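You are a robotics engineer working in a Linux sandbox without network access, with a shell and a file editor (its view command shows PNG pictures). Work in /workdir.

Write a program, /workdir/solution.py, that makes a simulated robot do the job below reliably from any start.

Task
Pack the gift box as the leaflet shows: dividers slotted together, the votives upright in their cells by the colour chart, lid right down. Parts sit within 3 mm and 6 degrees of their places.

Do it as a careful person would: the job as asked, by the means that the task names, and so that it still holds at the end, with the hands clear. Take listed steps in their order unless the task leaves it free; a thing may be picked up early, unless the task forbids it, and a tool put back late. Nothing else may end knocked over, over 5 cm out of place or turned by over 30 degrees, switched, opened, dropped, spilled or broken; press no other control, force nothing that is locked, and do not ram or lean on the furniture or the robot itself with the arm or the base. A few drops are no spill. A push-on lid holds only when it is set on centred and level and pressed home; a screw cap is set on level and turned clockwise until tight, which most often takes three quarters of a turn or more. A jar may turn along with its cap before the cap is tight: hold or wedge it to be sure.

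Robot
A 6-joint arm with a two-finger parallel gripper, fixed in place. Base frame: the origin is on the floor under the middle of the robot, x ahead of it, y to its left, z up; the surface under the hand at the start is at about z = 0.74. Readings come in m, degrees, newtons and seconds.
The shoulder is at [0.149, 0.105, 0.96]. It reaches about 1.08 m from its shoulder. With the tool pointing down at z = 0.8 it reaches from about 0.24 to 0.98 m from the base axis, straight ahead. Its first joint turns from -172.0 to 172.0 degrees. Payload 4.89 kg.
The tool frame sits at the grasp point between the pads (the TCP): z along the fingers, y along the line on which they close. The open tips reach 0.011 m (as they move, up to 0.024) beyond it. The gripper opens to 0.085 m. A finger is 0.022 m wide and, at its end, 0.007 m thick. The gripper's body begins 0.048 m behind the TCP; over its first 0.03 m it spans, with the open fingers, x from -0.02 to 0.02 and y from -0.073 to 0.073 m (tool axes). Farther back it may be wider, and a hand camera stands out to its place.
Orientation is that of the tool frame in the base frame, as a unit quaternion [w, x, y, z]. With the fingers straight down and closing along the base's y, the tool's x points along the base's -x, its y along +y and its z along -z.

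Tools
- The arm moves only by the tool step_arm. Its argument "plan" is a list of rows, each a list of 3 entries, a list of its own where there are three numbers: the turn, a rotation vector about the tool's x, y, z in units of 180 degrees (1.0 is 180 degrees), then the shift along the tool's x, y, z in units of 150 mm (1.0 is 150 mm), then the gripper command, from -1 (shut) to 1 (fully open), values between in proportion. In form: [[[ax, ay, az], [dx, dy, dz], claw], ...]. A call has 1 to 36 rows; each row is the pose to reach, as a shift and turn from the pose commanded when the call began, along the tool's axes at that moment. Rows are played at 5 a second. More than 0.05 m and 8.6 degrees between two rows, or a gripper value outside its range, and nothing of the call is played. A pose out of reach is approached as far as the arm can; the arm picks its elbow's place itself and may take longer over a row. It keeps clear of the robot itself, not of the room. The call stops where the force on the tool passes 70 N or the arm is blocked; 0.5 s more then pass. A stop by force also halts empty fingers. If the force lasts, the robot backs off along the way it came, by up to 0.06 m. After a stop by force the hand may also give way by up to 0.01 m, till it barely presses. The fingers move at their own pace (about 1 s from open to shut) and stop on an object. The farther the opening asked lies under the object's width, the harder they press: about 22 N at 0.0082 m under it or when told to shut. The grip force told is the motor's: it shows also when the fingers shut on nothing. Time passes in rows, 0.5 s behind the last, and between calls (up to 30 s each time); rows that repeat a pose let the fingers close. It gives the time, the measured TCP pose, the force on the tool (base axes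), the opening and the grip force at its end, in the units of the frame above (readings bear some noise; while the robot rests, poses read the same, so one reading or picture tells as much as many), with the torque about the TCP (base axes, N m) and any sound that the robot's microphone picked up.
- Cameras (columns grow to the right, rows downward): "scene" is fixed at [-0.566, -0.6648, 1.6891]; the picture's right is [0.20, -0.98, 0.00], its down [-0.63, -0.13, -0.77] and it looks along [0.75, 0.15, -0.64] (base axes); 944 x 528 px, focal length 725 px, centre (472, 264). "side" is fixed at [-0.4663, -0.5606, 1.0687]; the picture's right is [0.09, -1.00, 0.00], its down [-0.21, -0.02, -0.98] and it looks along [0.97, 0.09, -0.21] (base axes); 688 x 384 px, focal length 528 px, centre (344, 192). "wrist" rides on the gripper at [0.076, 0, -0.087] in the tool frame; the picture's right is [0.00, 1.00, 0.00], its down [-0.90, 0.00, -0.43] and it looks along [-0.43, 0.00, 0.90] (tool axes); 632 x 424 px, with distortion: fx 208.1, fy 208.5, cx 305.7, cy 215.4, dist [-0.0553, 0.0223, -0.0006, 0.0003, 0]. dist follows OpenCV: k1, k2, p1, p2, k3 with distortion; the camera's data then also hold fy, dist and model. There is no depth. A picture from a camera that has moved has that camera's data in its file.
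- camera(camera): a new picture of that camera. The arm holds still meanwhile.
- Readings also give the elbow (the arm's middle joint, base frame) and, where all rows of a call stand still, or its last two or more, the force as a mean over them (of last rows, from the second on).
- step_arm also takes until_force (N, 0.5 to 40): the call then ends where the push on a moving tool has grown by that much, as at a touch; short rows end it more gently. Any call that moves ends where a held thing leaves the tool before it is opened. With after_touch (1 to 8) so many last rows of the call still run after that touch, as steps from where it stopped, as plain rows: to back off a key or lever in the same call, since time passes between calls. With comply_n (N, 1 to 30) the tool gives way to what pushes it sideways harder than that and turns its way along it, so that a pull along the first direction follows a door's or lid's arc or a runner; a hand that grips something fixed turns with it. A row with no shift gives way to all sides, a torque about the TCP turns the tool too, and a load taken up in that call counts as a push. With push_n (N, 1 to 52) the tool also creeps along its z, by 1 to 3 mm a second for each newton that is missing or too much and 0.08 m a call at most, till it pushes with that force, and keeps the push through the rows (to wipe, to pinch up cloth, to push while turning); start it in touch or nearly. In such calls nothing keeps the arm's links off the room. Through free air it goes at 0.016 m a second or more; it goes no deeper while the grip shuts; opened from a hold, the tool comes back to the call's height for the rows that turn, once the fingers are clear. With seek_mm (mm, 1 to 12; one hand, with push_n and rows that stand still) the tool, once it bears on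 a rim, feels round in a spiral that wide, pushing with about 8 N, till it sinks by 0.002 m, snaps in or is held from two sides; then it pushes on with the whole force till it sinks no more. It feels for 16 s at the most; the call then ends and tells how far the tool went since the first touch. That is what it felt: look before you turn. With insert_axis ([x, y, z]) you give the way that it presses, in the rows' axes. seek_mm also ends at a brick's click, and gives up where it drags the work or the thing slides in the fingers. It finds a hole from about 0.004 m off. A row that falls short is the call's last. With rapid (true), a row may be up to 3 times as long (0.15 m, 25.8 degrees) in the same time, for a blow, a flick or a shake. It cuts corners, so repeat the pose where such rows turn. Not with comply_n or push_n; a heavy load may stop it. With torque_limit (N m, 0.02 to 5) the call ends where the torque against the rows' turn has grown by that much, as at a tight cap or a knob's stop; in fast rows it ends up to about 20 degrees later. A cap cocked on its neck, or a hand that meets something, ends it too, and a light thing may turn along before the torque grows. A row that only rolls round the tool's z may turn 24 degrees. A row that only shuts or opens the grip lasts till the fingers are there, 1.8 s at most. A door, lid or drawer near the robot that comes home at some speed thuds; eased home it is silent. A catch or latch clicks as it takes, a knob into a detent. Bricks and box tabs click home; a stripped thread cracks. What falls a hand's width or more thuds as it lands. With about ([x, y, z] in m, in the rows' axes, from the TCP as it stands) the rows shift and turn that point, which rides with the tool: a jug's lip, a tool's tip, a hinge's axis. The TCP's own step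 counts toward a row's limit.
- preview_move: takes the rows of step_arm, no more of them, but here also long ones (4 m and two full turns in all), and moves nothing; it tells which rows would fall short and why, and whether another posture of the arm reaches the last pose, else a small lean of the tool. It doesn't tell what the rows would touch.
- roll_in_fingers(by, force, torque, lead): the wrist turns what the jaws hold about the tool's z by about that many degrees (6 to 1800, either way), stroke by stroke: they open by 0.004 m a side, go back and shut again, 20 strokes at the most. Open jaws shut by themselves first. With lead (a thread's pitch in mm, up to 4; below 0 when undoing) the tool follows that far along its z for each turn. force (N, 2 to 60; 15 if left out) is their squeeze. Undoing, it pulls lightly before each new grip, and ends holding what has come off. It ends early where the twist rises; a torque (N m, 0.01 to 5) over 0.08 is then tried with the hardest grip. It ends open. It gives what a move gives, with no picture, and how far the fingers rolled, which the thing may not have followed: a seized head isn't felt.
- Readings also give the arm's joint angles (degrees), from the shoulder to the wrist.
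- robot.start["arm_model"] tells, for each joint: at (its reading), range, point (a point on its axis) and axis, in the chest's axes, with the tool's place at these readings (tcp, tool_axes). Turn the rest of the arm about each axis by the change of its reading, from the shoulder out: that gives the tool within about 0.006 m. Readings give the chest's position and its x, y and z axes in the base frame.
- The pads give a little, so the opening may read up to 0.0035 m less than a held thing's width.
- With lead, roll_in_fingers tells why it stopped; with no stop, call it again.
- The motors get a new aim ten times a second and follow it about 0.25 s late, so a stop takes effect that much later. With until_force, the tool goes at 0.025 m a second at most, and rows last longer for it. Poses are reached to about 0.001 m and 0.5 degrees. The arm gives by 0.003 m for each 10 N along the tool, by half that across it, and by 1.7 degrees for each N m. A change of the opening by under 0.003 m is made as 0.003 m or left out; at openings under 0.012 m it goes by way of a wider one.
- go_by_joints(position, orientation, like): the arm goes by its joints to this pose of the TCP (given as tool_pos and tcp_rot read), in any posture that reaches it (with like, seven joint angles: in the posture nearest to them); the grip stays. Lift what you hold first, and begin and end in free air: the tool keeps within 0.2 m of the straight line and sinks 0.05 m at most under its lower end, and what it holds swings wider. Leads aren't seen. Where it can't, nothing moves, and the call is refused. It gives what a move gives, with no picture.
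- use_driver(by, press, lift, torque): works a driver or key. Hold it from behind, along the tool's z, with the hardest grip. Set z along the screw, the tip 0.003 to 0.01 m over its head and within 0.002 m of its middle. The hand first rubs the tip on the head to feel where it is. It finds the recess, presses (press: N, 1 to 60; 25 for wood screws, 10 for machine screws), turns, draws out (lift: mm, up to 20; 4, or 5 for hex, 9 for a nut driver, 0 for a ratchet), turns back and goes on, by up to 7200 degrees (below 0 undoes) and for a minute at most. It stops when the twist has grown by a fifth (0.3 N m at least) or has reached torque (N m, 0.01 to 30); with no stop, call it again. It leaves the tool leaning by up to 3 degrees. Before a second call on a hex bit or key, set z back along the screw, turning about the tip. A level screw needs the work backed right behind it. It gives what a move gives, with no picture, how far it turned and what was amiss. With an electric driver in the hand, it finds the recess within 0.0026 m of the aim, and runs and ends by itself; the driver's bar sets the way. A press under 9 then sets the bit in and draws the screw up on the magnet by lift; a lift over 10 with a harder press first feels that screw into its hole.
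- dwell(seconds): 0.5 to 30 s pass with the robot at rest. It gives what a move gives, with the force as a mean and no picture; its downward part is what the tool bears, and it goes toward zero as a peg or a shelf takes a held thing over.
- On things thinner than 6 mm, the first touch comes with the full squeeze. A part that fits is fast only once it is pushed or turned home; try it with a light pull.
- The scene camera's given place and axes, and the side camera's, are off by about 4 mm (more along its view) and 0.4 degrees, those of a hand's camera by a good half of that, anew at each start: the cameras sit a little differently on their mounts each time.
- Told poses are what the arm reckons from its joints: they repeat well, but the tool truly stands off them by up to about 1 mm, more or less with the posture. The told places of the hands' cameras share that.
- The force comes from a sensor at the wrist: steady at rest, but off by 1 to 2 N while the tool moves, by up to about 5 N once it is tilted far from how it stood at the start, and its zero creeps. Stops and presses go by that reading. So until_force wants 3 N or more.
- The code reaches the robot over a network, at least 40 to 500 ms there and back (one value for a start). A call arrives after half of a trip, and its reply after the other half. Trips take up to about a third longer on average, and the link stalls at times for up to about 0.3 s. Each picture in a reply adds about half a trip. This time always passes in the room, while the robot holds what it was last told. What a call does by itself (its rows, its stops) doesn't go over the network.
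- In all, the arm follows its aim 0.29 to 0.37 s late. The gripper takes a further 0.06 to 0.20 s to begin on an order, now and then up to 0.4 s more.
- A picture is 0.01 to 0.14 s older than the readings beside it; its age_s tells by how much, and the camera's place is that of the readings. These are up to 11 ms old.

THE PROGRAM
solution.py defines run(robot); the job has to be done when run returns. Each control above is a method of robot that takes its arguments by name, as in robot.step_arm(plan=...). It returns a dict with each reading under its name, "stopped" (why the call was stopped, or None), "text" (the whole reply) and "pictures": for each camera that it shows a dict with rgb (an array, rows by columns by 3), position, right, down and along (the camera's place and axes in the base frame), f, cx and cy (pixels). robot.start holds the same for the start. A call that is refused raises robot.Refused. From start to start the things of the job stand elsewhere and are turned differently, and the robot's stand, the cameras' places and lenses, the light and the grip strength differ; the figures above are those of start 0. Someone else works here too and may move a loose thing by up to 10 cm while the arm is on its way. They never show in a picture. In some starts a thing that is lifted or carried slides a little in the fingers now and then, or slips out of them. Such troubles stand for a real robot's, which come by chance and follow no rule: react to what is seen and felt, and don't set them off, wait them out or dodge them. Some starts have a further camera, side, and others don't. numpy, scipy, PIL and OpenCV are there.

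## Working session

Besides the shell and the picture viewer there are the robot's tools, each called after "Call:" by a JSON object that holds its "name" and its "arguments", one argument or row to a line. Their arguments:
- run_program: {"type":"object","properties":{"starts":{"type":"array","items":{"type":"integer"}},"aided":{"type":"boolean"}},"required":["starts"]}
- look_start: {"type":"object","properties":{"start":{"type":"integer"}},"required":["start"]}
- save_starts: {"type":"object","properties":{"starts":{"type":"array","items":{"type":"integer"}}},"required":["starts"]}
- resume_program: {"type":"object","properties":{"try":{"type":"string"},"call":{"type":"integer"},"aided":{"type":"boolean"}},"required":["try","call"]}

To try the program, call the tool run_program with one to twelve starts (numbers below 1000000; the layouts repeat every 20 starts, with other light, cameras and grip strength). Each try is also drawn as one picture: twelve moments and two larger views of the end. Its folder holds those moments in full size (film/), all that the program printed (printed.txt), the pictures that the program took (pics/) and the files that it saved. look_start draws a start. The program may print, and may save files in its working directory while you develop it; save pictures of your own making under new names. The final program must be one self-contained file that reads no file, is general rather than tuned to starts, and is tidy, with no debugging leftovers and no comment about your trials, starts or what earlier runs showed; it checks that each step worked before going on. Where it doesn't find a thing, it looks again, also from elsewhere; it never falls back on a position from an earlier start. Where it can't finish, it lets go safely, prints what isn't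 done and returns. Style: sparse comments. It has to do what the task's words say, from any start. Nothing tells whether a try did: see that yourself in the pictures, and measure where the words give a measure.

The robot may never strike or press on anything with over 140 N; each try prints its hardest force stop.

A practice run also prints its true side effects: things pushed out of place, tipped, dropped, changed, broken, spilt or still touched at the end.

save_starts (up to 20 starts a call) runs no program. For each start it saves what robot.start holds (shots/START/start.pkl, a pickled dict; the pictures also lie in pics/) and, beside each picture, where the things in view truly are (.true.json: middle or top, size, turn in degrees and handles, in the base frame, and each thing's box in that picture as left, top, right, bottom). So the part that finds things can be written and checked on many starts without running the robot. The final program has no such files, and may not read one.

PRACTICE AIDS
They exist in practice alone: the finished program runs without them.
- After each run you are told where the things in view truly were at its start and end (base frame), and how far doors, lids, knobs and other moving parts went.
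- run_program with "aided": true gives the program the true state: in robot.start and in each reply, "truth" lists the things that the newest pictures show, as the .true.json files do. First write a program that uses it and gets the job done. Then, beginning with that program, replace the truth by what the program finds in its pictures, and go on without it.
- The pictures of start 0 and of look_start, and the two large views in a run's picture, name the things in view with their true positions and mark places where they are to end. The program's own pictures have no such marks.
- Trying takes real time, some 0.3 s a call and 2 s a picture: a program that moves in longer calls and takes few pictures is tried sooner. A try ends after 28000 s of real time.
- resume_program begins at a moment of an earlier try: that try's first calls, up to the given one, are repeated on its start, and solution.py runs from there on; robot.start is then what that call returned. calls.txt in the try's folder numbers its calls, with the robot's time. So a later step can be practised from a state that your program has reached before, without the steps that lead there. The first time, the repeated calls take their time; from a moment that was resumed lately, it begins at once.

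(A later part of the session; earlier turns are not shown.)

```bash
cd /workdir && ls && cat dev.json && cat build.py && wc -l src/*.py && cat src/a_view.py src/b_fit.py
```

```text
build.py
dev.json
dump.py
lib.py
lib2.py
loc.py
moves.py
pics
runs
shots
show.py
slides.py
solution.py
src
src_v1
start0
t1.py
t10.py
t11.py
t12.py
t13.py
t14.py
t15.py
t16.py
t17.py
t2.py
t3.py
t4.py
t5.py
t6.py
t7.py
t8.py
t9.py
vis.py
{"drop": [["card", 1, 0.1, 0.6]], "stop": true}
import sys,glob,re
final=len(sys.argv)>1 and sys.argv[1]=='final'
text=''.join(open(f).read() for f in sorted(glob.glob('/workdir/src/*.py')) if not (final and 'z_debug' in f))
if final: text=''.join(l for l in text.splitlines(True) if not l.rstrip().endswith('#D'))
compile(text,'solution.py','exec')
open('/workdir/solution.py','w').write(text); print(len(text.splitlines()),'lines')
  206 src/a_view.py
  126 src/b_fit.py
  206 src/c_things.py
  183 src/d_hand.py
  225 src/e_bench.py
  182 src/f_job.py
  300 src/g_rescue.py
   25 src/h_run.py
  110 src/z_debug.py
 1563 total
"""Packs the votive gift box: dividers, votives by the colour chart, lid."""
import copy

import cv2
import numpy as np
from scipy import ndimage
from scipy.spatial.distance import cdist
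from scipy.spatial.transform import Rotation

TABLE = 0.74
DOWN = np.diag([-1.0, 1.0, -1.0])
UP = np.array([0.0, 0.0, 1.0])
CAMERA_AT = np.array([0.0757, 0.0, -0.0872])
CAMERA_AXES = np.array([[0, 1, 0], [-0.90254, 0, -0.4306], [-0.4306, 0, 0.90254]]).T

# log(red / green) and log(blue / green), relative to the table top
HUES = {'table': (0.0, 0.0), 'cream': (0.04, -0.11), 'ribbon': (0.15, -0.07),
        'green': (-0.25, -0.11), 'brown': (0.23, -0.35), 'pink': (0.46, 0.0),
        'blue': (-0.36, 0.13), 'yellow': (0.24, -0.70)}
KINDS = list(HUES) + ['dark']
COLOURS = ('pink', 'blue', 'yellow')
CHANNELS = {'light': (1 / 3, 1 / 3, 1 / 3), 'shade': (-1 / 3, -1 / 3, -1 / 3),
            'brown': (1, 0, -1), 'pink': (1, -0.7, -0.3), 'blue': (-1, 0.3, 0.7),
            'yellow': (0.3, 0.7, -1), 'red': (1, 0, 0), 'unred': (-1, 0, 0)}


def turn(axis, degrees):
    return Rotation.from_euler(axis, degrees, degrees=True).as_matrix()


def frame(position=(0, 0, 0), axes=np.eye(3)):
    result = np.eye(4)
    result[:3, :3], result[:3, 3] = axes, position
    return result


def level(x, y, z, yaw=0.0):
    return frame((x, y, z), turn('z', yaw))


def nudge(step):
    return frame(step[:3], Rotation.from_rotvec(step[3:6]).as_matrix())


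def carry(pose, points):
    return np.asarray(points, float) @ pose[:3, :3].T + pose[:3, 3]


def inverse(pose):
    return np.linalg.inv(pose)


def wrap(angle, period=360.0):
    return (angle + period / 2) % period - period / 2


def heading(vector):
    return np.degrees(np.arctan2(vector[1], vector[0]))


def yaw_of(pose):
    return heading(pose[:3, 0])


def tilt_of(pose):
    return np.degrees(np.arccos(np.clip(pose[2, 2], -1, 1)))


def turned_like(pose, other, period):
    """Of the poses that look the same, the one whose heading is nearest to the other's."""
    return pose @ level(0, 0, 0, period * round(wrap(yaw_of(other) - yaw_of(pose)) / period))


def apart(a, b):
    return np.linalg.norm(a[:2, 3] - b[:2, 3])


def unit(vectors):
    return vectors / np.maximum(np.linalg.norm(vectors, axis=-1, keepdims=True), 1e-12)


def grid(xs, ys, zs):
    return np.stack(np.meshgrid(xs, ys, zs, indexing='ij'), -1).reshape(-1, 3).astype(float)


def ring(radius, z, count):
    angles = np.arange(count) * 2 * np.pi / count
    return np.c_[radius * np.cos(angles), radius * np.sin(angles), np.full(count, z)]


def fourfold(points):
    return np.vstack([np.asarray(points, float) @ turn('z', 90 * k).T for k in range(4)])


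def tip_length(opening):
    return 0.0237 - 0.0127 * (opening / 0.085) ** 2.5


class View:
    """A picture with its camera's geometry and its pixels sorted by colour."""

    def __init__(self, picture, mount=np.eye(4), opening=None, white=None):
        self.focal = np.array([picture['f'], picture.get('fy', picture['f'])])
        self.centre = np.array([picture['cx'], picture['cy']]) - 0.5
        self.lens = np.array(picture.get('dist', np.zeros(5)), float)
        u, _, vt = np.linalg.svd(np.array([picture[k] for k in ('right', 'down', 'along')], float).T)
        self.told = frame(picture['position'], u @ vt)
        self.pose = self.told @ mount
        self.tool = self.told @ inverse(frame(CAMERA_AT, CAMERA_AXES))
        raw = np.asarray(picture['rgb'], np.float32)[..., :3]
        self.white = self.neutral(raw) if white is None else white
        self.rgb = raw / np.float32(self.white)
        self.hidden = np.zeros(raw.shape[:2], np.uint8)
        if opening is not None:
            self.hide_hand(opening)
        self.kinds = self.classify()
        self.cache = {}

    @staticmethod
    def neutral(raw):
        """The colour cast, taken from the bluest large grey area: the table top."""
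        logs = np.log(cv2.blur(raw, (5, 5))[::3, ::3].reshape(-1, 3) + 4)
        hue = logs[:, [0, 2]] - logs[:, [1]]
        hue = hue[(logs[:, 1] > np.median(logs[:, 1]) - 0.3) & (np.abs(hue) < 0.17).all(1)]
        if len(hue) < 100:
            return np.ones(3)
        blueness = hue[:, 1] - hue[:, 0]
        red, blue = np.median(hue[blueness >= np.percentile(blueness, 85)], 0)
        return np.exp([red, 0.0, blue])

    def classify(self):
        smooth = cv2.GaussianBlur(self.rgb, (0, 0), 0.8) + 4
        red, blue = np.log(smooth[..., 0] / smooth[..., 1]), np.log(smooth[..., 2] / smooth[..., 1])
        kinds = np.argmin([(red - u) ** 2 + (blue - v) ** 2 for u, v in HUES.values()], 0)
        dark = (kinds < 3) & (smooth[..., 1] < 0.36 * np.percentile(smooth[::4, ::4, 1], 90))
        return np.where(dark, KINDS.index('dark'), kinds).astype(np.uint8)

    def hide_hand(self, opening):
        half, tip = opening / 2, tip_length(opening) + 0.001
        pad = (0.012, [(half - 0.001, tip), (half + 0.009, tip), (half + 0.016, tip - 0.02),
                       (half - 0.001, tip - 0.04), (half + 0.016, tip - 0.04)])
        link = (0.02, [(half + 0.001, tip - 0.042), (half + 0.02, tip - 0.04), (half + 0.036, tip - 0.055),
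                       (0.076, -0.07), (0.02, -0.09), (half / 2, -0.06)])
        palm = (0.03, [(0, -0.06), (0.04, -0.06), (0.04, -0.09), (0, -0.09)])
        for side in (1, -1):
            for depth, outline in (pad, link, palm):
                corners = [(x, side * y, z) for x in (-depth, depth) for y, z in outline]
                self.hidden |= self.outline(carry(self.tool, corners))
        self.hidden[:6] = 1
        self.hidden = cv2.dilate(self.hidden, np.ones((5, 5), np.uint8))

    def outline(self, points):
        """The mask of a convex body."""
        mask = np.zeros_like(self.hidden)
        corners = np.round(self.project(points)).astype(np.int32)
        return cv2.fillConvexPoly(mask, cv2.convexHull(corners), 1)

    def without(self, bodies):
        """The same view with these bodies masked out."""
        other = copy.copy(self)
        other.hidden = np.bitwise_or.reduce([self.hidden] + [self.outline(points) for points in bodies])
        return other

    def plain(self, points, pose=None):
        """Image coordinates at unit focal length, before the lens distorts them."""
        pose = self.pose if pose is None else pose
        local = (np.asarray(points) - pose[:3, 3]) @ pose[:3, :3]
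        return np.clip(local[..., :2] / np.maximum(local[..., 2:], 1e-4), -2.5, 2.5)

    def project(self, points, pose=None):
        xy = self.plain(points, pose)
        x, y = xy[..., 0], xy[..., 1]
        k1, k2, p1, p2, k3 = self.lens
        r = x * x + y * y
        gain = 1 + r * (k1 + r * (k2 + r * k3))
        bent = np.stack([x * gain + 2 * p1 * x * y + p2 * (r + 2 * x * x),
                         y * gain + p1 * (r + 2 * y * y) + 2 * p2 * x * y], -1)
        return bent * self.focal + self.centre

    def read(self, image, pixels, outside=0.0):
        pixels = np.asarray(pixels, np.float32)
        flat = pixels.reshape(len(pixels), -1, 2)
        values = cv2.remap(image, flat, None, cv2.INTER_LINEAR,
                           borderMode=cv2.BORDER_CONSTANT, borderValue=outside)
        return values.reshape(pixels.shape[:-1])

    def layer(self, name):
        """A 0..1 map of kinds joined by '|'; a leading '!' inverts it."""
        if name not in self.cache:
            wanted = [KINDS.index(kind) for kind in name.lstrip('!').split('|')]
            self.cache[name] = (np.isin(self.kinds, wanted) != name.startswith('!')).astype(np.float32)
        return self.cache[name]

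    def channel(self, name):
        if ('channel', name) not in self.cache:
            self.cache['channel', name] = self.rgb @ np.float32(CHANNELS[name])
        return self.cache['channel', name]

    def open_at(self, pixels):
        return self.read(np.float32(self.hidden == 0), pixels) > 0.99

    def share(self, name, points):
        """The share of the visible points that show this kind; NaN if few are visible."""
        pixels = self.project(points)
        seen = self.open_at(pixels)
        return float(self.read(self.layer(name), pixels)[seen].mean()) if seen.mean() > 0.25 else np.nan


def search(views, parts, yaws, centre, radius, pitch=0.004, count=1, spacing=0.03, unseen=0.45):
    """Slides a template over the table. Each part is a kind and points that should show it.

    Returns the best (score, pose) pairs; the score is the product of the parts' shares.
    """
    margin = int(max(np.linalg.norm(points[:, :2], axis=1).max() for _, points in parts) / pitch) + 2
    size = 2 * int(radius / pitch) + 1
    steps = (np.arange(size + 2 * margin) - margin - size // 2) * pitch
    planes, maps = {}, {}

    def plan(kind, z):
        if z not in planes:
            points = grid(centre[0] + steps, centre[1] + steps, [TABLE + z]).reshape(len(steps), -1, 3)
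            pixels = [view.project(points) for view in views]
            planes[z] = [(view, at, view.open_at(at)) for view, at in zip(views, pixels)]
        if (kind, z) not in maps:
            total = sum(view.read(view.layer(kind), at) * seen for view, at, seen in planes[z])
            number = sum(np.float32(seen) for _, _, seen in planes[z])
            maps[kind, z] = np.where(number > 0, total / np.maximum(number, 1), np.float32(unseen))
        return maps[kind, z]

    best, best_yaw = np.zeros((size, size), np.float32), np.zeros((size, size))
    for yaw in yaws:
        score = np.ones_like(best)
        for kind, points in parts:
            total = np.zeros_like(best)
            shifts = np.round((points @ turn('z', yaw).T)[:, :2] / pitch).astype(int) + margin
            for (i, j), z in zip(shifts, points[:, 2]):
                total += plan(kind, round(z, 4))[i:i + size, j:j + size]
            score *= total / len(points)
        score = cv2.GaussianBlur(score, (0, 0), 0.7)
        best_yaw[score > best] = yaw
        best = np.maximum(best, score)
    found = []
    offsets = steps[margin:-margin]
    for _ in range(count):
        i, j = np.unravel_index(best.argmax(), best.shape)
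        found.append((float(best[i, j]), level(centre[0] + offsets[i], centre[1] + offsets[j], TABLE, best_yaw[i, j])))
        best[np.hypot(offsets[:, None] - offsets[i], offsets[None] - offsets[j]) < spacing] = 0
    return found


class Edges:
    """Points on a body's edges, in its own frame. The channel rises towards `bright`."""

    def __init__(self, points, along, bright, channel):
        self.points = np.asarray(points, float).reshape(-1, 3)
        self.along = np.broadcast_to(np.asarray(along, float), self.points.shape)
        self.bright = np.broadcast_to(np.asarray(bright, float), self.points.shape)
        self.channel = channel

    def where(self, keep):
        return Edges(self.points[keep], self.along[keep], self.bright[keep], self.channel)


def silhouette(view, pose, corners, channel, gap=3.0):
    """The outline of a convex body as this view sees it."""
    flat = view.plain(carry(pose, corners)) * view.focal
    hull = cv2.convexHull(np.float32(flat), returnPoints=False)[:, 0]
    first, second = hull, np.roll(hull, -1)
    lengths = np.linalg.norm(flat[second] - flat[first], axis=1)
    ends = np.cumsum(lengths)
    marks = np.arange(gap / 2, max(ends[-1], gap), max(gap, ends[-1] / 300))
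    side = np.minimum(np.searchsorted(ends, marks), len(ends) - 1)
    along = corners[second[side]] - corners[first[side]]
    points = corners[second[side]] - along * ((ends[side] - marks) / np.maximum(lengths[side], 1e-6))[:, None]
    return Edges(points, unit(along), unit(corners.mean(0) - points), channel)


def trace(view, pose, edges, reach):
    """Finds each edge point in the picture: body points, found pixels, normals, which were found."""
    world = carry(pose, edges.points)
    pixels = view.project(world)
    tangent = unit(view.project(world + 1e-4 * edges.along @ pose[:3, :3].T) - pixels)
    normal = tangent[:, ::-1] * (1, -1)
    towards = view.project(world + 1e-4 * edges.bright @ pose[:3, :3].T) - pixels
    normal = normal * np.sign((towards * normal).sum(1))[:, None]
    seen = view.open_at((pixels[:, None] + np.array([-2, 2])[:, None] * normal[:, None])).all(1)
    if not seen.any():
        return np.zeros((0, 3)), np.zeros((0, 2)), np.zeros((0, 2)), np.zeros(0, bool)
    pixels, normal, tangent = pixels[seen], normal[seen], tangent[seen]
    offsets = np.arange(-reach - 2, reach + 2.01, 0.5)
    comb = (pixels[:, None, None] + offsets[:, None, None] * normal[:, None, None]
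            + np.array([-1, 0, 1])[:, None] * tangent[:, None, None])
    profile = view.read(view.channel(edges.channel), comb).mean(2)
    slope = 2 * ndimage.gaussian_filter1d(profile, 1.2, axis=1, order=1)[:, 3:-3]
    offsets = offsets[3:-3]
    rows, k = np.arange(len(slope)), slope[:, 1:-1].argmax(1) + 1
    before, top, after = slope[rows, k - 1], slope[rows, k], slope[rows, k + 1]
    shift = offsets[k] + 0.5 * np.clip((before - after) / np.minimum(2 * (before - 2 * top + after), -1e-6), -1, 1)
    found = (top >= before) & (top >= after) & (top > 3.0)
    return edges.points[seen], pixels + shift[:, None] * normal, normal, found


def settle(residuals, start, spread, scale):
    """Robust Gauss-Newton; `spread` says how far each unknown may be expected to stray from 0."""
    values, spread = np.array(start, float), np.asarray(spread, float)
    free = np.flatnonzero(spread)
    for _ in range(5):
        misses = residuals(values)
        slopes = np.array([(residuals(values + 1e-6 * np.eye(len(values))[k]) - misses) / 1e-6 for k in free]).T
        weighted = slopes.T / (1 + (misses / scale) ** 2)
        prior = 1 / spread[free] ** 2
        values[free] -= np.linalg.solve(weighted @ slopes + np.diag(prior), weighted @ misses + prior * values[free])
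    return values


def fit(views, model, pose, spread, reaches=(6, 3, 2)):
    """Fits a body's pose to its edges. Returns it with the share of edge points that agree."""
    step = np.zeros(6)
    for reach in reaches:
        now = pose @ nudge(step)
        traced = [(view,) + trace(view, now, edges, reach) for view in views for edges in model(view, now)]
        traced = [item for item in traced if len(item[1])]
        if sum(item[4].sum() for item in traced) < 8:
            return pose, 0.0

        def residuals(values):
            moved = pose @ nudge(values)
            return np.concatenate([((view.project(carry(moved, points)) - pixels) * normal).sum(1)[found]
                                   for view, points, pixels, normal, found in traced])

        step = settle(residuals, step, spread, max(0.5, reach / 4))
    return pose @ nudge(step), float((np.abs(residuals(step)) < 1).sum() / sum(len(item[1]) for item in traced))
```

```bash
cd /workdir && cat src/c_things.py src/d_hand.py
```

```text
# Every body's frame lies in the middle of its foot, z up.
RIM, FLOOR, GROOVE, CELL = 0.0378, 0.0076, 0.0238, 0.0477
CARD_HEIGHT, CARD_FOOT, RACK_SLOTS = 0.030, 0.012, (-0.06, -0.02, 0.02, 0.06)
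VOTIVE_HEIGHT, LID_HEIGHT = 0.0497, 0.0625
CARD = np.vstack([grid([-0.0738, 0.0738], [-0.00135, 0.00135], [0.002, 0.028]),
                  grid([-0.0718, 0.0718], [-0.00135, 0.00135], [0, CARD_HEIGHT])])
VOTIVE = np.vstack([ring(0.0175, 0, 48), ring(0.0192, 0.0475, 48), ring(0.0172, VOTIVE_HEIGHT, 48)])
LID = grid([-0.081, 0.081], [-0.081, 0.081], [0, LID_HEIGHT])
BOX = grid([-0.081, 0.081], [-0.081, 0.081], [0, RIM])
RACK = np.vstack([grid([-0.06, 0.06], [-0.08, 0.08], [0, 0.008]), grid([-0.056, 0.056], [-0.08, 0.08], [0.022])])
BODIES = {'card': CARD, 'votive': VOTIVE, 'lid': LID}
ON_TABLE = (0.02, 0.02, 0.001, 0, 0, 0.2)
ANYHOW = (0.01, 0.01, 0.01, 0.2, 0.2, 0.2)
WOOD = 'brown|yellow'


def board(across, up):
    """Points on the sloping face of the leaflet or the chart, seen from the front."""
    return grid(across, up, [0]) @ turn('x', 62).T


DISCS = board([-0.039, 0, 0.039], [0.107, 0.068, 0.029]).reshape(3, 3, 3).transpose(1, 0, 2)
BOX_TEMPLATE = [('cream', fourfold(grid([0.066], np.linspace(-0.06, 0.06, 6), [RIM]))),
                ('!cream', fourfold(grid([0.084], np.linspace(-0.07, 0.07, 6), [RIM]))),
                ('table', fourfold(grid([0.112], [-0.05, 0, 0.05], [0]))),
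                ('!table', fourfold(grid([0.073], [-0.072, 0], [RIM])))]
LID_TEMPLATE = [('green', fourfold(grid([0.017, 0.045, 0.074], [0.017, 0.045, 0.074], [LID_HEIGHT]))),
                ('ribbon', fourfold(grid([0.03, 0.05, 0.07], [-0.003, 0.003], [LID_HEIGHT])))]
RACK_TEMPLATE = [(WOOD, grid([-0.054, 0.054], np.linspace(-0.074, 0.074, 7), [0.012])),
                 (WOOD, grid(np.linspace(-0.054, 0.054, 5), [-0.074, 0, 0.074], [0.012])),
                 ('!' + WOOD, grid([-0.068, 0.068], [-0.078, -0.04, 0, 0.04, 0.078], [0.012])),
                 ('!' + WOOD, grid(np.linspace(-0.05, 0.05, 5), [-0.09, 0.09], [0.012]))]
CHART_TEMPLATE = [('pink|blue|yellow', DISCS.reshape(-1, 3)),
                  ('cream', board([-0.0195, 0.0195], [0.0485, 0.0875])),
                  ('cream', np.vstack([board([-0.064, 0.064], [0.029, 0.068, 0.107]), board([-0.04, 0, 0.04], [0.14])]))]
LEAFLET_TEMPLATE = [('cream', board(np.linspace(-0.2, 0.2, 12), [0.012])),
                    ('cream', board([-0.2, 0.2], [0.012, 0.06, 0.12])),
                    ('table', grid(np.linspace(-0.2, 0.2, 12), [-0.012], [0])),
                    ('table', board([-0.225], [0.0, 0.012])), ('table', board([0.225], [0.0, 0.012])),
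                    ('green', board([0.09, 0.125], [0.025, 0.065]))]
PACKED_TEMPLATE = [('!table', fourfold(grid([0.073], np.linspace(-0.072, 0.048, 6), [RIM]))),
                   ('table', fourfold(grid([0.112], [-0.05, 0, 0.05], [0]))),
                   ('!green', grid([-CELL, 0, CELL], [-CELL, 0, CELL], [RIM])),
                   ('green|cream|dark', fourfold(grid([0.0765], np.linspace(-0.072, 0.048, 6), [RIM]))),
                   ('!cream', fourfold(grid([0.084], np.linspace(-0.07, 0.07, 6), [RIM])))]
TEMPLATES = {'box': (BOX_TEMPLATE, range(0, 90, 6), 0.35), 'lid': (LID_TEMPLATE, range(0, 90, 6), 0.4),
             'rack': (RACK_TEMPLATE, range(0, 180, 6), 0.3), 'chart': (CHART_TEMPLATE, range(0, 360, 8), 0.45),
             'leaflet': (LEAFLET_TEMPLATE, range(0, 360, 3), 0.4)}


def span(half, step=0.006):
    return np.linspace(-half, half, int(2 * half / step) + 2)


SOLIDS = {'votive': np.vstack([ring(0.019, z, 16) for z in (0.002, 0.018, 0.034, 0.05)]),
          'box': np.vstack([fourfold(grid([0.071, 0.079], span(0.079), [RIM])),
                            fourfold(grid([0.079], span(0.079), [0.019])), grid(span(0.07, 0.02), span(0.07, 0.02), [FLOOR])]),
          'lid': np.vstack([fourfold(grid([0.081], span(0.081, 0.01), [0, 0.03, LID_HEIGHT])),
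                            grid(span(0.07, 0.02), span(0.07, 0.02), [LID_HEIGHT]), ring(0.0125, 0.084, 6)]),
          'rack': np.vstack([grid(span(0.06, 0.01), span(0.08, 0.01), [0.008]),
                             grid([-0.056, -0.043, 0.043, 0.056], span(0.08), [0.022])]),
          'card': grid(span(0.074), [0], [0, 0.015, CARD_HEIGHT]),
          'chart': np.vstack([board(span(0.07, 0.02), np.linspace(0, 0.157, 9)), grid(span(0.07, 0.02), [0.08], [0, 0.06])]),
          'leaflet': np.vstack([board(span(0.21, 0.02), np.linspace(0, 0.3, 16)), grid(span(0.21, 0.02), [0.07, 0.14], [0, 0.1])])}


def votive_template(colour):
    return [(colour, ring(0.014, 0.048, 8)), (shaded(colour), ring(0.012, 0.028, 6)),
            (shaded(colour), ring(0.011, 0.008, 6))]


def shaded(colour):
    return WOOD if colour == 'yellow' else colour


def box_edges(view, pose):
    spots = np.arange(-0.068, 0.069, 0.003)
    eye = inverse(pose) @ view.pose[:, 3]
    edges = []
    for offset, facing, ys in ((0.075, -1, spots[np.abs(np.abs(spots) - GROOVE) > 0.005]), (0.078, 1, spots)):
        points = fourfold(grid([offset], ys, [RIM]))
        outward = fourfold(np.tile([1, 0, 0], (len(ys), 1)))
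        side = Edges(points, np.cross(UP, outward), facing * outward, 'light')
        edges.append(side if facing < 0 else side.where((unit(eye[:3] - points) * outward).sum(1) < -0.15))
    return edges


def lid_edges(view, pose):
    spots = np.arange(0.028, 0.078, 0.003)
    ribbons = [Edges(fourfold(grid(spots, [side * 0.0093], [LID_HEIGHT])), fourfold(np.tile([1, 0, 0], (len(spots), 1))),
                     fourfold(np.tile([0, -side, 0], (len(spots), 1))), 'red') for side in (1, -1)]
    return ribbons + [silhouette(view, pose, LID, 'unred', 5)]


def righted(pose):
    """A pose stood upright, as a divider that leans in the rack is by the grip."""
    return level(*carry(pose, (0, 0, 0.005))[:2], pose[2, 3], yaw_of(pose))


def rack_edges(view, pose):
    return [silhouette(view, pose, RACK, 'brown')]


def card_edges(view, pose):
    return [silhouette(view, pose, CARD, 'brown', 1)]


def card_end_edges(view, pose):
    """The ends of a divider, which stand out from the rack."""
    edges = silhouette(view, pose, CARD, 'brown', 1)
    rack = view.outline(carry(pose @ level(0, 0, -CARD_FOOT), RACK * (1.04, 2, 1)))
    return [edges.where(view.read(np.float32(rack), view.project(carry(pose, edges.points))) < 0.1)]


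def votive_edges(colour, above=-1.0):
    def model(view, pose):
        edges = silhouette(view, pose, VOTIVE, colour, 2)
        edges = edges.where(edges.points[:, 2] > above)
        if not len(edges.points):
            return []
        pixels = view.project(carry(pose, edges.points))
        beyond = pixels + 5 * unit(pixels - pixels.mean(0))
        alone = view.read(view.layer(colour), beyond) < 0.5
        return [edges.where(alone) if alone.mean() > 0.6 else edges]
    return model


class Thing:
    """A body; its sort is a votive's colour, or whether a divider's slots are to face up or down."""

    def __init__(self, kind, pose, sort=None):
        self.kind, self.pose, self.sort = kind, pose, sort

    def __str__(self):
        return {'card': f'divider (slots {self.sort})', 'votive': f'{self.sort} votive'}.get(self.kind, self.kind)

    def at(self, pose):
        return Thing(self.kind, pose, self.sort)

    def like(self, other):
        return (self.kind, self.sort) == (other.kind, other.sort)

    @property
    def edges(self):
        models = {'box': box_edges, 'lid': lid_edges, 'rack': rack_edges, 'card': card_edges}
        return models.get(self.kind) or votive_edges(self.sort)

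    def measure(self, view):
        """Where a part that stands ready is seen, and the share of its edges that agree."""
        if self.kind != 'card':
            return fit([view], self.edges, self.pose, (0.02, 0.02, 0, 0, 0, 0.2 * (self.kind == 'lid')), (9, 4, 2))
        fits = [fit([view], card_end_edges, self.pose @ frame(axes=turn('x', lean)), (0.01, 0.003, 0.0005, 0.05, 0, 0.02))
                for lean in (0, -9, 9)]
        return max(fits, key=lambda item: round(item[1], 1))


def fit_mount(views, box):
    """Fits the hand camera's true place on its mount, and the box, to several views of the box."""
    values = np.zeros(12)
    spread = (0.005,) * 3 + (0.008,) * 3 + (0.02, 0.02, 0.0007, 0, 0, 0.2)
    for reach in (9, 6, 4, 3, 2, 2):
        traced = []
        for view in views:
            view.pose, now = view.told @ nudge(values[:6]), box @ nudge(values[6:])
            seen, _ = fit([view], box_edges, now, (0.02, 0.02, 0.01, 0, 0, 0.2), (reach, reach / 2, 2))
            traced += [(view,) + trace(view, seen, edges, 2) for edges in box_edges(view, seen)]

        def residuals(guess):
            mount, pose = nudge(guess[:6]), box @ nudge(guess[6:])
            return np.concatenate([((view.project(carry(pose, points), view.told @ mount) - pixels) * normal).sum(1)[found]
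                                   for view, points, pixels, normal, found in traced]) / 3

        values = settle(residuals, values, spread, max(0.15, (reach - 2) / 3))
    mount, box = nudge(values[:6]), box @ nudge(values[6:])
    agreement = []
    for view in views:
        view.pose = view.told @ mount
        seen, share = fit([view], box_edges, box, ON_TABLE, (2,))
        agreement.append(share if apart(seen, box) < 0.001 else 0.0)
    return mount, box, agreement


def chart_colours(view, chart):
    """The chart's colours, top row first, or None if they aren't plain to see."""
    patch = ring(0.007, 0, 6) @ turn('x', 62).T
    shares = np.array([[view.share(colour, carry(chart, disc + patch)) for colour in COLOURS]
                       for disc in DISCS.reshape(-1, 3)])
    pattern = [COLOURS[k] for k in shares.argmax(1)]
    return pattern if (shares.max(1) > 0.7).all() and all(pattern.count(colour) == 3 for colour in COLOURS) else None


def notch_depth(view, card):
    """How much the top edge of a divider darkens where its slots would open."""
    dips = []
    for x in (-GROOVE, GROOVE):
        xs = x + np.arange(-0.012, 0.0121, 0.0005)
        pixels = view.project(carry(card, grid(xs, np.linspace(-0.002, 0.002, 9), [CARD_HEIGHT]))).reshape(len(xs), 9, 2)
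        if view.open_at(pixels).all():
            strip = view.read(view.channel('light'), pixels)
            flanks = np.abs(xs - x) > 0.006
            line = strip[:, strip[flanks].mean(0).argmax()]
            trend = np.polyval(np.polyfit(xs[flanks], line[flanks], 1), xs)
            dips.append(np.abs(line / trend - 1)[np.abs(xs - x) < 0.003].mean())
    return dips


WRIST_RADIUS = 0.055


class Setback(Exception):
    """A step didn't work; the table has to be looked over before going on."""


class Stuck(Exception):
    """The job can't go on."""


def pointing_down(position, yaw, lean=0.0):
    """A pose of the hand; at a yaw equal to its bearing the camera is on the robot's side."""
    return frame(position, turn('z', yaw) @ DOWN @ turn('y', -lean))


def facing(pose):
    return heading(pose[:3, 1]) - 90


def lean_of(pose):
    return 180 - tilt_of(pose)


def twist(pose):
    """How far the wrist is turned from the middle of its range."""
    return wrap(facing(pose) - heading(pose[:3, 3]) + 12)


def raised(pose, height):
    return frame((0, 0, height)) @ pose


def at_height(pose, z):
    return raised(pose, z - pose[2, 3])


def between(a, b, share):
    spin = Rotation.from_matrix(a[:3, :3].T @ b[:3, :3]).as_rotvec()
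    return frame(a[:3, 3] + share * (b[:3, 3] - a[:3, 3]), a[:3, :3] @ Rotation.from_rotvec(share * spin).as_matrix())


def angle_between(a, b):
    return np.degrees(Rotation.from_matrix(a[:3, :3].T @ b[:3, :3]).magnitude())


def waypoints(stops, stride):
    """Poses along straight legs, at most a stride apart, closer at the start and the end."""
    legs = [max(np.linalg.norm(b[:3, 3] - a[:3, 3]) / stride, angle_between(a, b) / 8, 1e-6)
            for a, b in zip(stops, stops[1:])]
    ends = np.cumsum(legs)
    count = int(ends[-1] + 2.6) if ends[-1] > 0.4 else 1
    steps = np.minimum(1, 0.4 * np.minimum(np.arange(count) + 1, count - np.arange(count)))
    marks = np.cumsum(steps) / steps.sum() * ends[-1]
    chosen = np.minimum(np.searchsorted(ends, marks), len(legs) - 1)
    return [between(stops[k], stops[k + 1], 1 - (ends[k] - mark) / legs[k]) for k, mark in zip(chosen, marks)]


def hand_blocks(opening):
    """Boxes that enclose one half of the hand, in the tool's frame."""
    half, tip = opening / 2, tip_length(opening)
    return np.array([((-0.011, half, tip - 0.008), (0.011, half + 0.008, tip)),
                     ((-0.011, half, tip - 0.033), (0.011, half + 0.013, tip - 0.008)),
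                     ((-0.014, half, tip - 0.045), (0.014, half + 0.02, tip - 0.033)),
                     ((-0.02, 0, -0.09), (0.02, half + 0.034, tip - 0.045)),
                     ((-0.02, 0, -0.09), (0.02, 0.066, -0.052)),
                     ((-0.06, 0, -0.28), (0.05, 0.05, -0.085)),
                     ((0.04, 0, -0.14), (0.112, 0.028, -0.075))])


def wrist_balls(pose):
    """The middles of balls that enclose the arm's wrist joints."""
    last = carry(pose, (0, 0, -0.242))
    left = turn('z', heading(last) + 75)[:, 0]
    middle = last - 0.1 * unit(np.cross(pose[:3, 2], left))
    return np.array([last, middle, middle - 0.06 * left, middle - 0.127 * left])


def underside(pose, opening, load=None):
    """The height above the table of the lowest point of the hand and of what it holds."""
    up = pose[2, :3] * (1, -np.sign(pose[2, 1]), 1)
    lows = [pose[2, 3] + (hand_blocks(opening) * up).min(1).sum(1).min(), wrist_balls(pose)[:, 2].min() - WRIST_RADIUS]
    if load:
        lows.append(carry(pose @ load.pose, BODIES[load.kind])[:, 2].min())
    return min(lows) - TABLE


def clearance(pose, opening, points, load=None):
    """The least distance from these points to the wrist, the hand and what it holds."""
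    local = carry(inverse(pose), points)
    folded = np.c_[local[:, 0], np.abs(local[:, 1]), local[:, 2]]
    gaps = [(folded, low, high) for low, high in hand_blocks(opening)]
    if load:
        gaps.append((carry(inverse(load.pose), local), BODIES[load.kind].min(0), BODIES[load.kind].max(0)))
    hand = min((np.maximum(np.maximum(low - at, at - high), 0) ** 2).sum(1).min() for at, low, high in gaps)
    return min(np.sqrt(hand), cdist(wrist_balls(pose), points).min() - WRIST_RADIUS)


class Hand:
    """The arm with its gripper and its camera."""

    def __init__(self, robot):
        self.robot, self.reading = robot, robot.start
        self.aim, self.unsure = self.pose, True
        self.opening, self.load, self.grip = 0.085, None, 0.0
        self.mount, self.white = np.eye(4), None

    @property
    def pose(self):
        w, x, y, z = self.reading['tcp_rot']
        return frame(self.reading['tool_pos'], Rotation.from_quat([x, y, z, w]).as_matrix())

    @property
    def width(self):
        return self.reading['gripper_width']

    def rows(self, poses):
        steps = [inverse(self.aim) @ pose for pose in poses]
        return [[(Rotation.from_matrix(step[:3, :3]).as_rotvec() / np.pi).tolist(), (step[:3, 3] / 0.15).tolist(),
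                 float(np.clip(self.opening / 0.0425 - 1, -1, 1))] for step in steps]

    def play(self, poses, **options):
        """One call of the arm. Rows count from the commanded pose, which is tracked here."""
        start = self.aim
        self.reading = self.robot.step_arm(plan=self.rows(poses), **options)
        stopped = self.reading['stopped']
        trust = 1.0 if stopped or self.unsure else min(1.0, 0.35 + 3 * np.linalg.norm(poses[-1][:3, 3] - start[:3, 3]))
        log('   play', len(poses), options, self.reading['t'], ps(self.pose), 'miss', np.round((self.pose - poses[-1])[:3, 3] * 1e3, 1), round(angle_between(self.pose, poses[-1]), 2), self.reading['contact_force'], self.width, (stopped or '')[:70], level=2)  #D
        note(self)  #D
        self.aim, self.unsure = between(poses[-1], self.pose, trust), bool(stopped)
        if self.load and (self.width < self.grip / 2 or 'left the tool' in (stopped or '')):
            lost, self.load = self.load, None
            raise Setback(f'the {lost} slipped out of the fingers')
        return not stopped

    def move(self, *stops, stride=0.04, **options):
        """Goes through the stops. False if the arm was stopped on the way."""
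        poses = waypoints((self.aim,) + stops, stride) + [stops[-1]]
        calls = -(-len(poses) // 22)
        size = -(-len(poses) // calls)
        return all(self.play(poses[k:k + size], **options) for k in range(0, len(poses), size))

    def feel(self, goal, force=4.0):
        """Goes slowly to the goal. False if it touched something first."""
        return self.move(goal, stride=0.01, until_force=force)

    def wiggle(self, start, depth):
        """Sinks from the start in small circles, so that an edge finds its way into a slot."""
        radii = 0.0015 * np.minimum(1, np.minimum(np.arange(1, 25) / 2, np.arange(23, -1, -1) / 4))
        self.play([frame(turn('z', 45 * k) @ (radius, 0, -depth * k / 23)) @ start for k, radius in enumerate(radii)],
                  until_force=8)

    def press(self, force):
        """Pushes straight down with this force, for as long as the tool sinks."""
        for _ in range(5):
            height = self.pose[2, 3]
            self.play([self.aim] * 5, push_n=force, insert_axis=(-self.aim[2, :3]).tolist())
            self.aim, self.unsure = self.pose, True
            log('   pressed', np.round((self.pose[2, 3] - height) * 1e3, 1), self.reading['contact_force'])  #D
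            if self.pose[2, 3] > height - 0.001:
                break

    def set_fingers(self, opening):
        self.opening = opening
        self.play([self.aim] * 2)

    def let_go(self, opening):
        self.load = None
        self.set_fingers(opening)

    def reaches(self, *poses):
        reply = self.robot.preview_move(plan=self.rows(poses))
        log('   preview', reply['text'], level=2)  #D
        return 'every row is in reach' in reply['text']

    def look(self):
        reply = self.robot.camera(camera='wrist')
        view = View(reply['pictures']['wrist'], self.mount, self.width, self.white)
        self.white = view.white
        keep(reply, view, self)  #D
        return view
```

```bash
cd /workdir && cat src/e_bench.py
```

```text
class Bench:
    """What stands where on the table, and how the hand gets about above it."""

    def __init__(self, robot):
        self.robot, self.hand = robot, Hand(robot)
        self.fixtures, self.loose, self.places, self.packed = {}, [], [], []
        self.ground = None

    @property
    def box(self):
        return self.fixtures['box']

    def everything(self):
        return [*self.fixtures.values(), *self.loose, *(place.at(self.box.pose @ place.pose) for place in self.packed)]

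    def obstacles(self, *ignored):
        points = [carry(thing.pose, SOLIDS[thing.kind]) for thing in self.everything() if thing not in ignored]
        return np.vstack(points + [[(0, 0, -1)]])

    def route(self, start, goal, opening, load):
        """Stops that lead up, across and over the goal, clear of everything if that can be had."""
        points = self.obstacles()

        def stops(lift, inward):
            ends = [raised(pose, max(0, 0.08 + lift - underside(pose, opening, load))) for pose in (start, goal)]
            middle = between(*ends, 0.5)
            spin = wrap(heading(middle[:3, 3]) - 12 + (twist(start) + twist(goal)) / 2 - facing(middle))
            middle[:3, :3] = turn('z', 180 * round(spin / 180)) @ middle[:3, :3]
            middle[:2, 3] -= inward * unit(middle[:2, 3])
            return [ends[0], middle, ends[1]]

        def room(option):
            return min(clearance(pose, opening, points, load) for pose in waypoints(option, 0.03))

        options = [stops(lift, inward) for lift in (0, 0.03, 0.06) for inward in (0, 0.04, 0.08)]
        return next((option for option in options if room(option) > 0.011), None) or max(options, key=room)

    def travel(self, goal, opening=None):
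        hand = self.hand
        hand.opening = hand.opening if opening is None else opening
        near = apart(hand.aim, goal) < 0.02 and angle_between(hand.aim, goal) < 10
        stops = [] if near else self.route(hand.aim, goal, max(hand.width, hand.opening), hand.load)
        if not hand.move(*stops, goal, stride=0.03 if hand.load else 0.04):
            raise Setback('the arm was stopped on its way')

    def look_from(self, pose, opening=0.085):
        self.travel(pose, opening)
        return self.hand.look()

    def overview(self, place, side=0.0, reach=1.0):
        spot = turn('z', side) @ np.array([place[0], place[1], 1.09])
        spot[:2] = unit(spot[:2]) * np.clip(reach * np.linalg.norm(spot[:2]), 0.38, 0.7)
        if not self.fixtures and self.hand.aim[2, 3] < 1.07:
            self.hand.move(at_height(self.hand.aim, 1.09))
        return self.look_from(pointing_down(spot, heading(spot)))

    def overviews(self, place, wide=False):
        stations = ((-50, 1.0), (-15, 0.7), (12, 1.3), (42, 1.2)) if wide else ((22, 1.0), (0, 1.0), (-28, 1.0))
        return [self.overview(place, side, reach) for side, reach in stations]

    def box_area(self):
        """Roughly where the box is: first by a fixed camera's hint, else by looking around."""
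        pictures = self.robot.start['pictures']
        hints = [] if 'scene' not in pictures else search(
            [View(pictures['scene'])], BOX_TEMPLATE, range(0, 90, 10), (0, 0), 1.0, pitch=0.008, count=2, spacing=0.1)
        for spot in [pose[:2, 3] for _, pose in hints] + [turn('z', k)[:2, 0] * 0.55 for k in (-40, 0, 40, -80, 80)]:
            if 0.3 < np.linalg.norm(spot) < 0.95:
                score, pose = search([self.overview(spot)], BOX_TEMPLATE, range(0, 90, 6), spot, 0.4, pitch=0.005)[0]
                log('box', round(score, 2), ps(pose))  #D
                if score > TEMPLATES['box'][2]:
                    return pose[:2, 3]
        raise Stuck('the box was not found')

    def find_fixtures(self, views, place):
        """Finds the large things in the views. Returns the kinds that weren't seen."""
        unseen = []
        for kind, (template, yaws, least) in TEMPLATES.items():
            known = self.fixtures.get(kind)
            template = PACKED_TEMPLATE if kind == 'box' and known else template
            centre, radius = (known.pose[:2, 3], 0.16) if known and kind != 'lid' else (place, 0.6)
            score, pose = search(views, template, yaws, centre, radius, pitch=0.005)[0]
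            log(kind, round(score, 2), ps(pose))  #D
            if score < least:
                unseen.append(kind)
                continue
            if known:
                pose = turned_like(pose, known.pose, yaws.stop)
            self.fixtures[kind] = Thing(kind, pose)
        return unseen

    def survey(self):
        """Finds the large things, reads the chart and sets the places in the box."""
        self.fixtures, place = {}, self.box_area()
        views = self.overviews(place)
        if self.find_fixtures(views, place):
            self.find_fixtures(views + self.overviews(place, wide=True), place)
        for kind in set(TEMPLATES) - set(self.fixtures):
            raise Setback(f'the {kind} was not found')
        pattern = self.read_chart()
        self.calibrate()
        self.box.pose = turned_like(self.box.pose, self.fixtures['leaflet'].pose, 90)
        cells = [level(x, y, FLOOR) for y in (CELL, 0, -CELL) for x in (-CELL, 0, CELL)]
        self.places = [Thing('card', level(0, y, FLOOR), 'up') for y in (GROOVE, -GROOVE)]
        self.places += [Thing('card', level(x, 0, FLOOR, 90), 'down') for x in (GROOVE, -GROOVE)]
        self.places += [Thing('votive', cell, colour) for colour in COLOURS
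                        for cell, wanted in zip(cells, pattern) if wanted == colour]

    def read_chart(self):
        chart = self.fixtures['chart']
        for x, z in ((0, 0.3), (-0.06, 0.27), (0.06, 0.27)):
            view = self.look_from(pointing_down(carry(chart.pose, (x, -0.1, z)), yaw_of(chart.pose) + 90, 18))
            score, pose = search([view], CHART_TEMPLATE, range(0, 360, 4), chart.pose[:2, 3], 0.14, pitch=0.003)[0]
            pattern = chart_colours(view, pose)
            log('chart', round(score, 2), ps(pose), pattern)  #D
            if score > 0.6 and pattern:
                chart.pose = pose
                return pattern
        raise Setback('the colour chart could not be read')

    def calibrate(self):
        views, box = [], self.box.pose
        for yaw, lean, z in ((-12, 0, 0.9), (-72, 0, 0.84), (-12, 15, 0.85), (48, 0, 0.84)):
            views.append(self.look_from(pointing_down((*box[:2, 3], z), heading(box[:3, 3]) + yaw, lean)))
            if len(views) == 1:
                box = search(views, BOX_TEMPLATE, range(0, 90, 3), box[:2, 3], 0.12, pitch=0.003)[0][1]
        mount, box, agreement = fit_mount(views, box)
        log('calibrated', np.round(mount[:3, 3] * 1e3, 2), np.round(Rotation.from_matrix(mount[:3, :3]).as_rotvec(degrees=True), 2), ps(box), np.round(agreement, 2), err(box, 'gift box'))  #D
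        if min(agreement) < 0.6:
            raise Setback('the views of the box do not agree')
        self.hand.mount, self.box.pose = mount, box

    def refit(self, thing, view, reaches=(4, 2)):
        """Measures the box or the rack afresh, past the votives in it and the load in the hand."""
        bodies = [carry(self.box.pose @ place.pose, VOTIVE * 1.05) for place in self.packed if place.kind == 'votive']
        if self.hand.load:
            bodies.append(carry(view.tool @ self.hand.load.pose, BODIES[self.hand.load.kind] * 1.08))
        pose, share = fit([view.without(bodies)], thing.edges, thing.pose, (0.01, 0.01, 0.0005, 0, 0, 0.1), reaches)
        log('  refit', thing, round(share, 2), 'shift', np.round((pose - thing.pose)[:3, 3] * 1e3, 1), round(wrap(yaw_of(pose) - yaw_of(thing.pose)), 2), err(pose, thing.kind))  #D
        if share < (0.6 if thing is self.box else 0.35):
            raise Setback(f'the {thing} is not where it was')
        thing.pose = at_height(pose, np.clip(pose[2, 3], TABLE - 0.001, TABLE + 0.001))

    def sits_right(self, place, view):
        """Whether the view shows a votive of the right colour upright in the middle of this cell."""
        pose = self.box.pose @ place.pose
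        seen, share = fit([view], votive_edges(place.sort, 0.035), pose, (0.01, 0.01, 0, 0, 0, 0), (5, 2))
        colour = view.share(place.sort, carry(seen, ring(0.012, VOTIVE_HEIGHT, 12)))
        log('  sits', place, round(share, 2), round(colour, 2), np.round((seen - pose)[:2, 3] * 1e3, 1), err(seen, 'votive'))  #D
        return share > 0.6 and colour > 0.7 and apart(seen, pose) < 0.0024

    def inspect_box(self):
        """Measures the box, and counts every votive that doesn't sit right as not packed."""
        box = self.box
        view = self.look_from(pointing_down((*box.pose[:2, 3], 0.88), heading(box.pose[:3, 3]) - 12, -10))
        self.refit(box, view, (10, 5, 2))
        wrong = [place for place in self.packed if place.kind == 'votive' and not self.sits_right(place, view)]
        self.packed = [place for place in self.packed if place not in wrong]
        return not wrong

    def find_cards(self):
        rack = self.fixtures['rack']
        options = [pointing_down((*rack.pose[:2, 3], 0.88), yaw_of(rack.pose) + k) for k in (90, 270)]
        view = self.look_from(min(options, key=lambda pose: abs(twist(pose))))
        self.refit(rack, view, (10, 5, 2))
        cards = []
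        for y in RACK_SLOTS:
            pose, share = Thing('card', rack.pose @ level(0, y, CARD_FOOT)).measure(view)
            ends = view.share(WOOD, carry(pose, grid([-0.069, 0.069], [0], [0.008, 0.015, 0.022])))
            dips = notch_depth(view, pose)
            log('  slot', y, round(share, 2), round(ends, 2), np.round(dips, 2), round(tilt_of(pose), 1), err(pose, 'card'))  #D
            if share > 0.75 and ends > 0.6 and dips:
                cards.append(Thing('card', righted(pose), 'up' if np.mean(dips) > 0.17 else 'down'))
        return cards

    def find_votives(self, views):
        votives = []
        for colour in COLOURS:
            for score, pose in search(views, votive_template(colour), [0], self.box.pose[:2, 3], 0.6, pitch=0.003, count=4):
                pose, share = fit(views, votive_edges(colour), pose, (0.01, 0.01, 0, 0, 0, 0), (3, 2))
                log(colour, round(score, 2), round(share, 2), ps(pose))  #D
                if score > 0.7 and share > 0.6 and np.abs((inverse(self.box.pose) @ pose)[:2, 3]).max() > 0.09:
                    votives.append(Thing('votive', pose, colour))
        return votives

    def missing(self):
        """The places that have no part standing ready for them."""
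        spare, short = list(self.loose), []
        for place in self.places:
            if place not in self.packed:
                match = [thing for thing in spare if thing.like(place)]
                spare.remove(match[0]) if match else short.append(place)
        return short

    def take_stock(self):
        """Finds everything anew. Returns the views, and a part that isn't ready to be picked, if any."""
        place = self.box.pose[:2, 3]
        views = self.overviews(place)
        unseen = self.find_fixtures(views, place)
        lid = self.fixtures['lid']
        lid.pose, share = fit(views, lid_edges, lid.pose, ANYHOW)
        log('lid', round(share, 2), ps(lid.pose))  #D
        if 'lid' in unseen or share < 0.6 or tilt_of(lid.pose) > 3 or lid.pose[2, 3] > TABLE + 0.006:
            return views, lid
        lid.pose = level(*lid.pose[:2, 3], TABLE, yaw_of(lid.pose))
        if 'box' in unseen:
            views += self.overviews(place, wide=True)
            self.find_fixtures(views, place)
        self.loose = self.find_votives(views)
        if self.packed:
            self.inspect_box()
        if any(place.kind == 'card' and place not in self.packed for place in self.places):
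            self.loose += self.find_cards()
        if self.ground is None:
            self.ground = cv2.convexHull(np.float32(self.obstacles(self.fixtures['leaflet'], self.fixtures['chart'])[:-1, :2]))
        return views, next(iter(self.missing()), None)

    def free_spots(self, radius):
        """Clear places within the part of the table that the things stood on, the roomiest first."""
        spots = grid(span(0.9, 0.025), span(0.9, 0.025), [TABLE])
        spots = spots[[cv2.pointPolygonTest(self.ground, (x, y), True) > radius / 2 for x, y, _ in spots]]
        gaps = cdist(spots[:, :2], self.obstacles()[:, :2]).min(1)
        merit = np.minimum(gaps, radius + 0.08) - 0.1 * np.abs(np.linalg.norm(spots[:, :2], axis=1) - 0.6)
        return [spots[k] for k in np.argsort(-merit) if gaps[k] > radius + 0.01]
```

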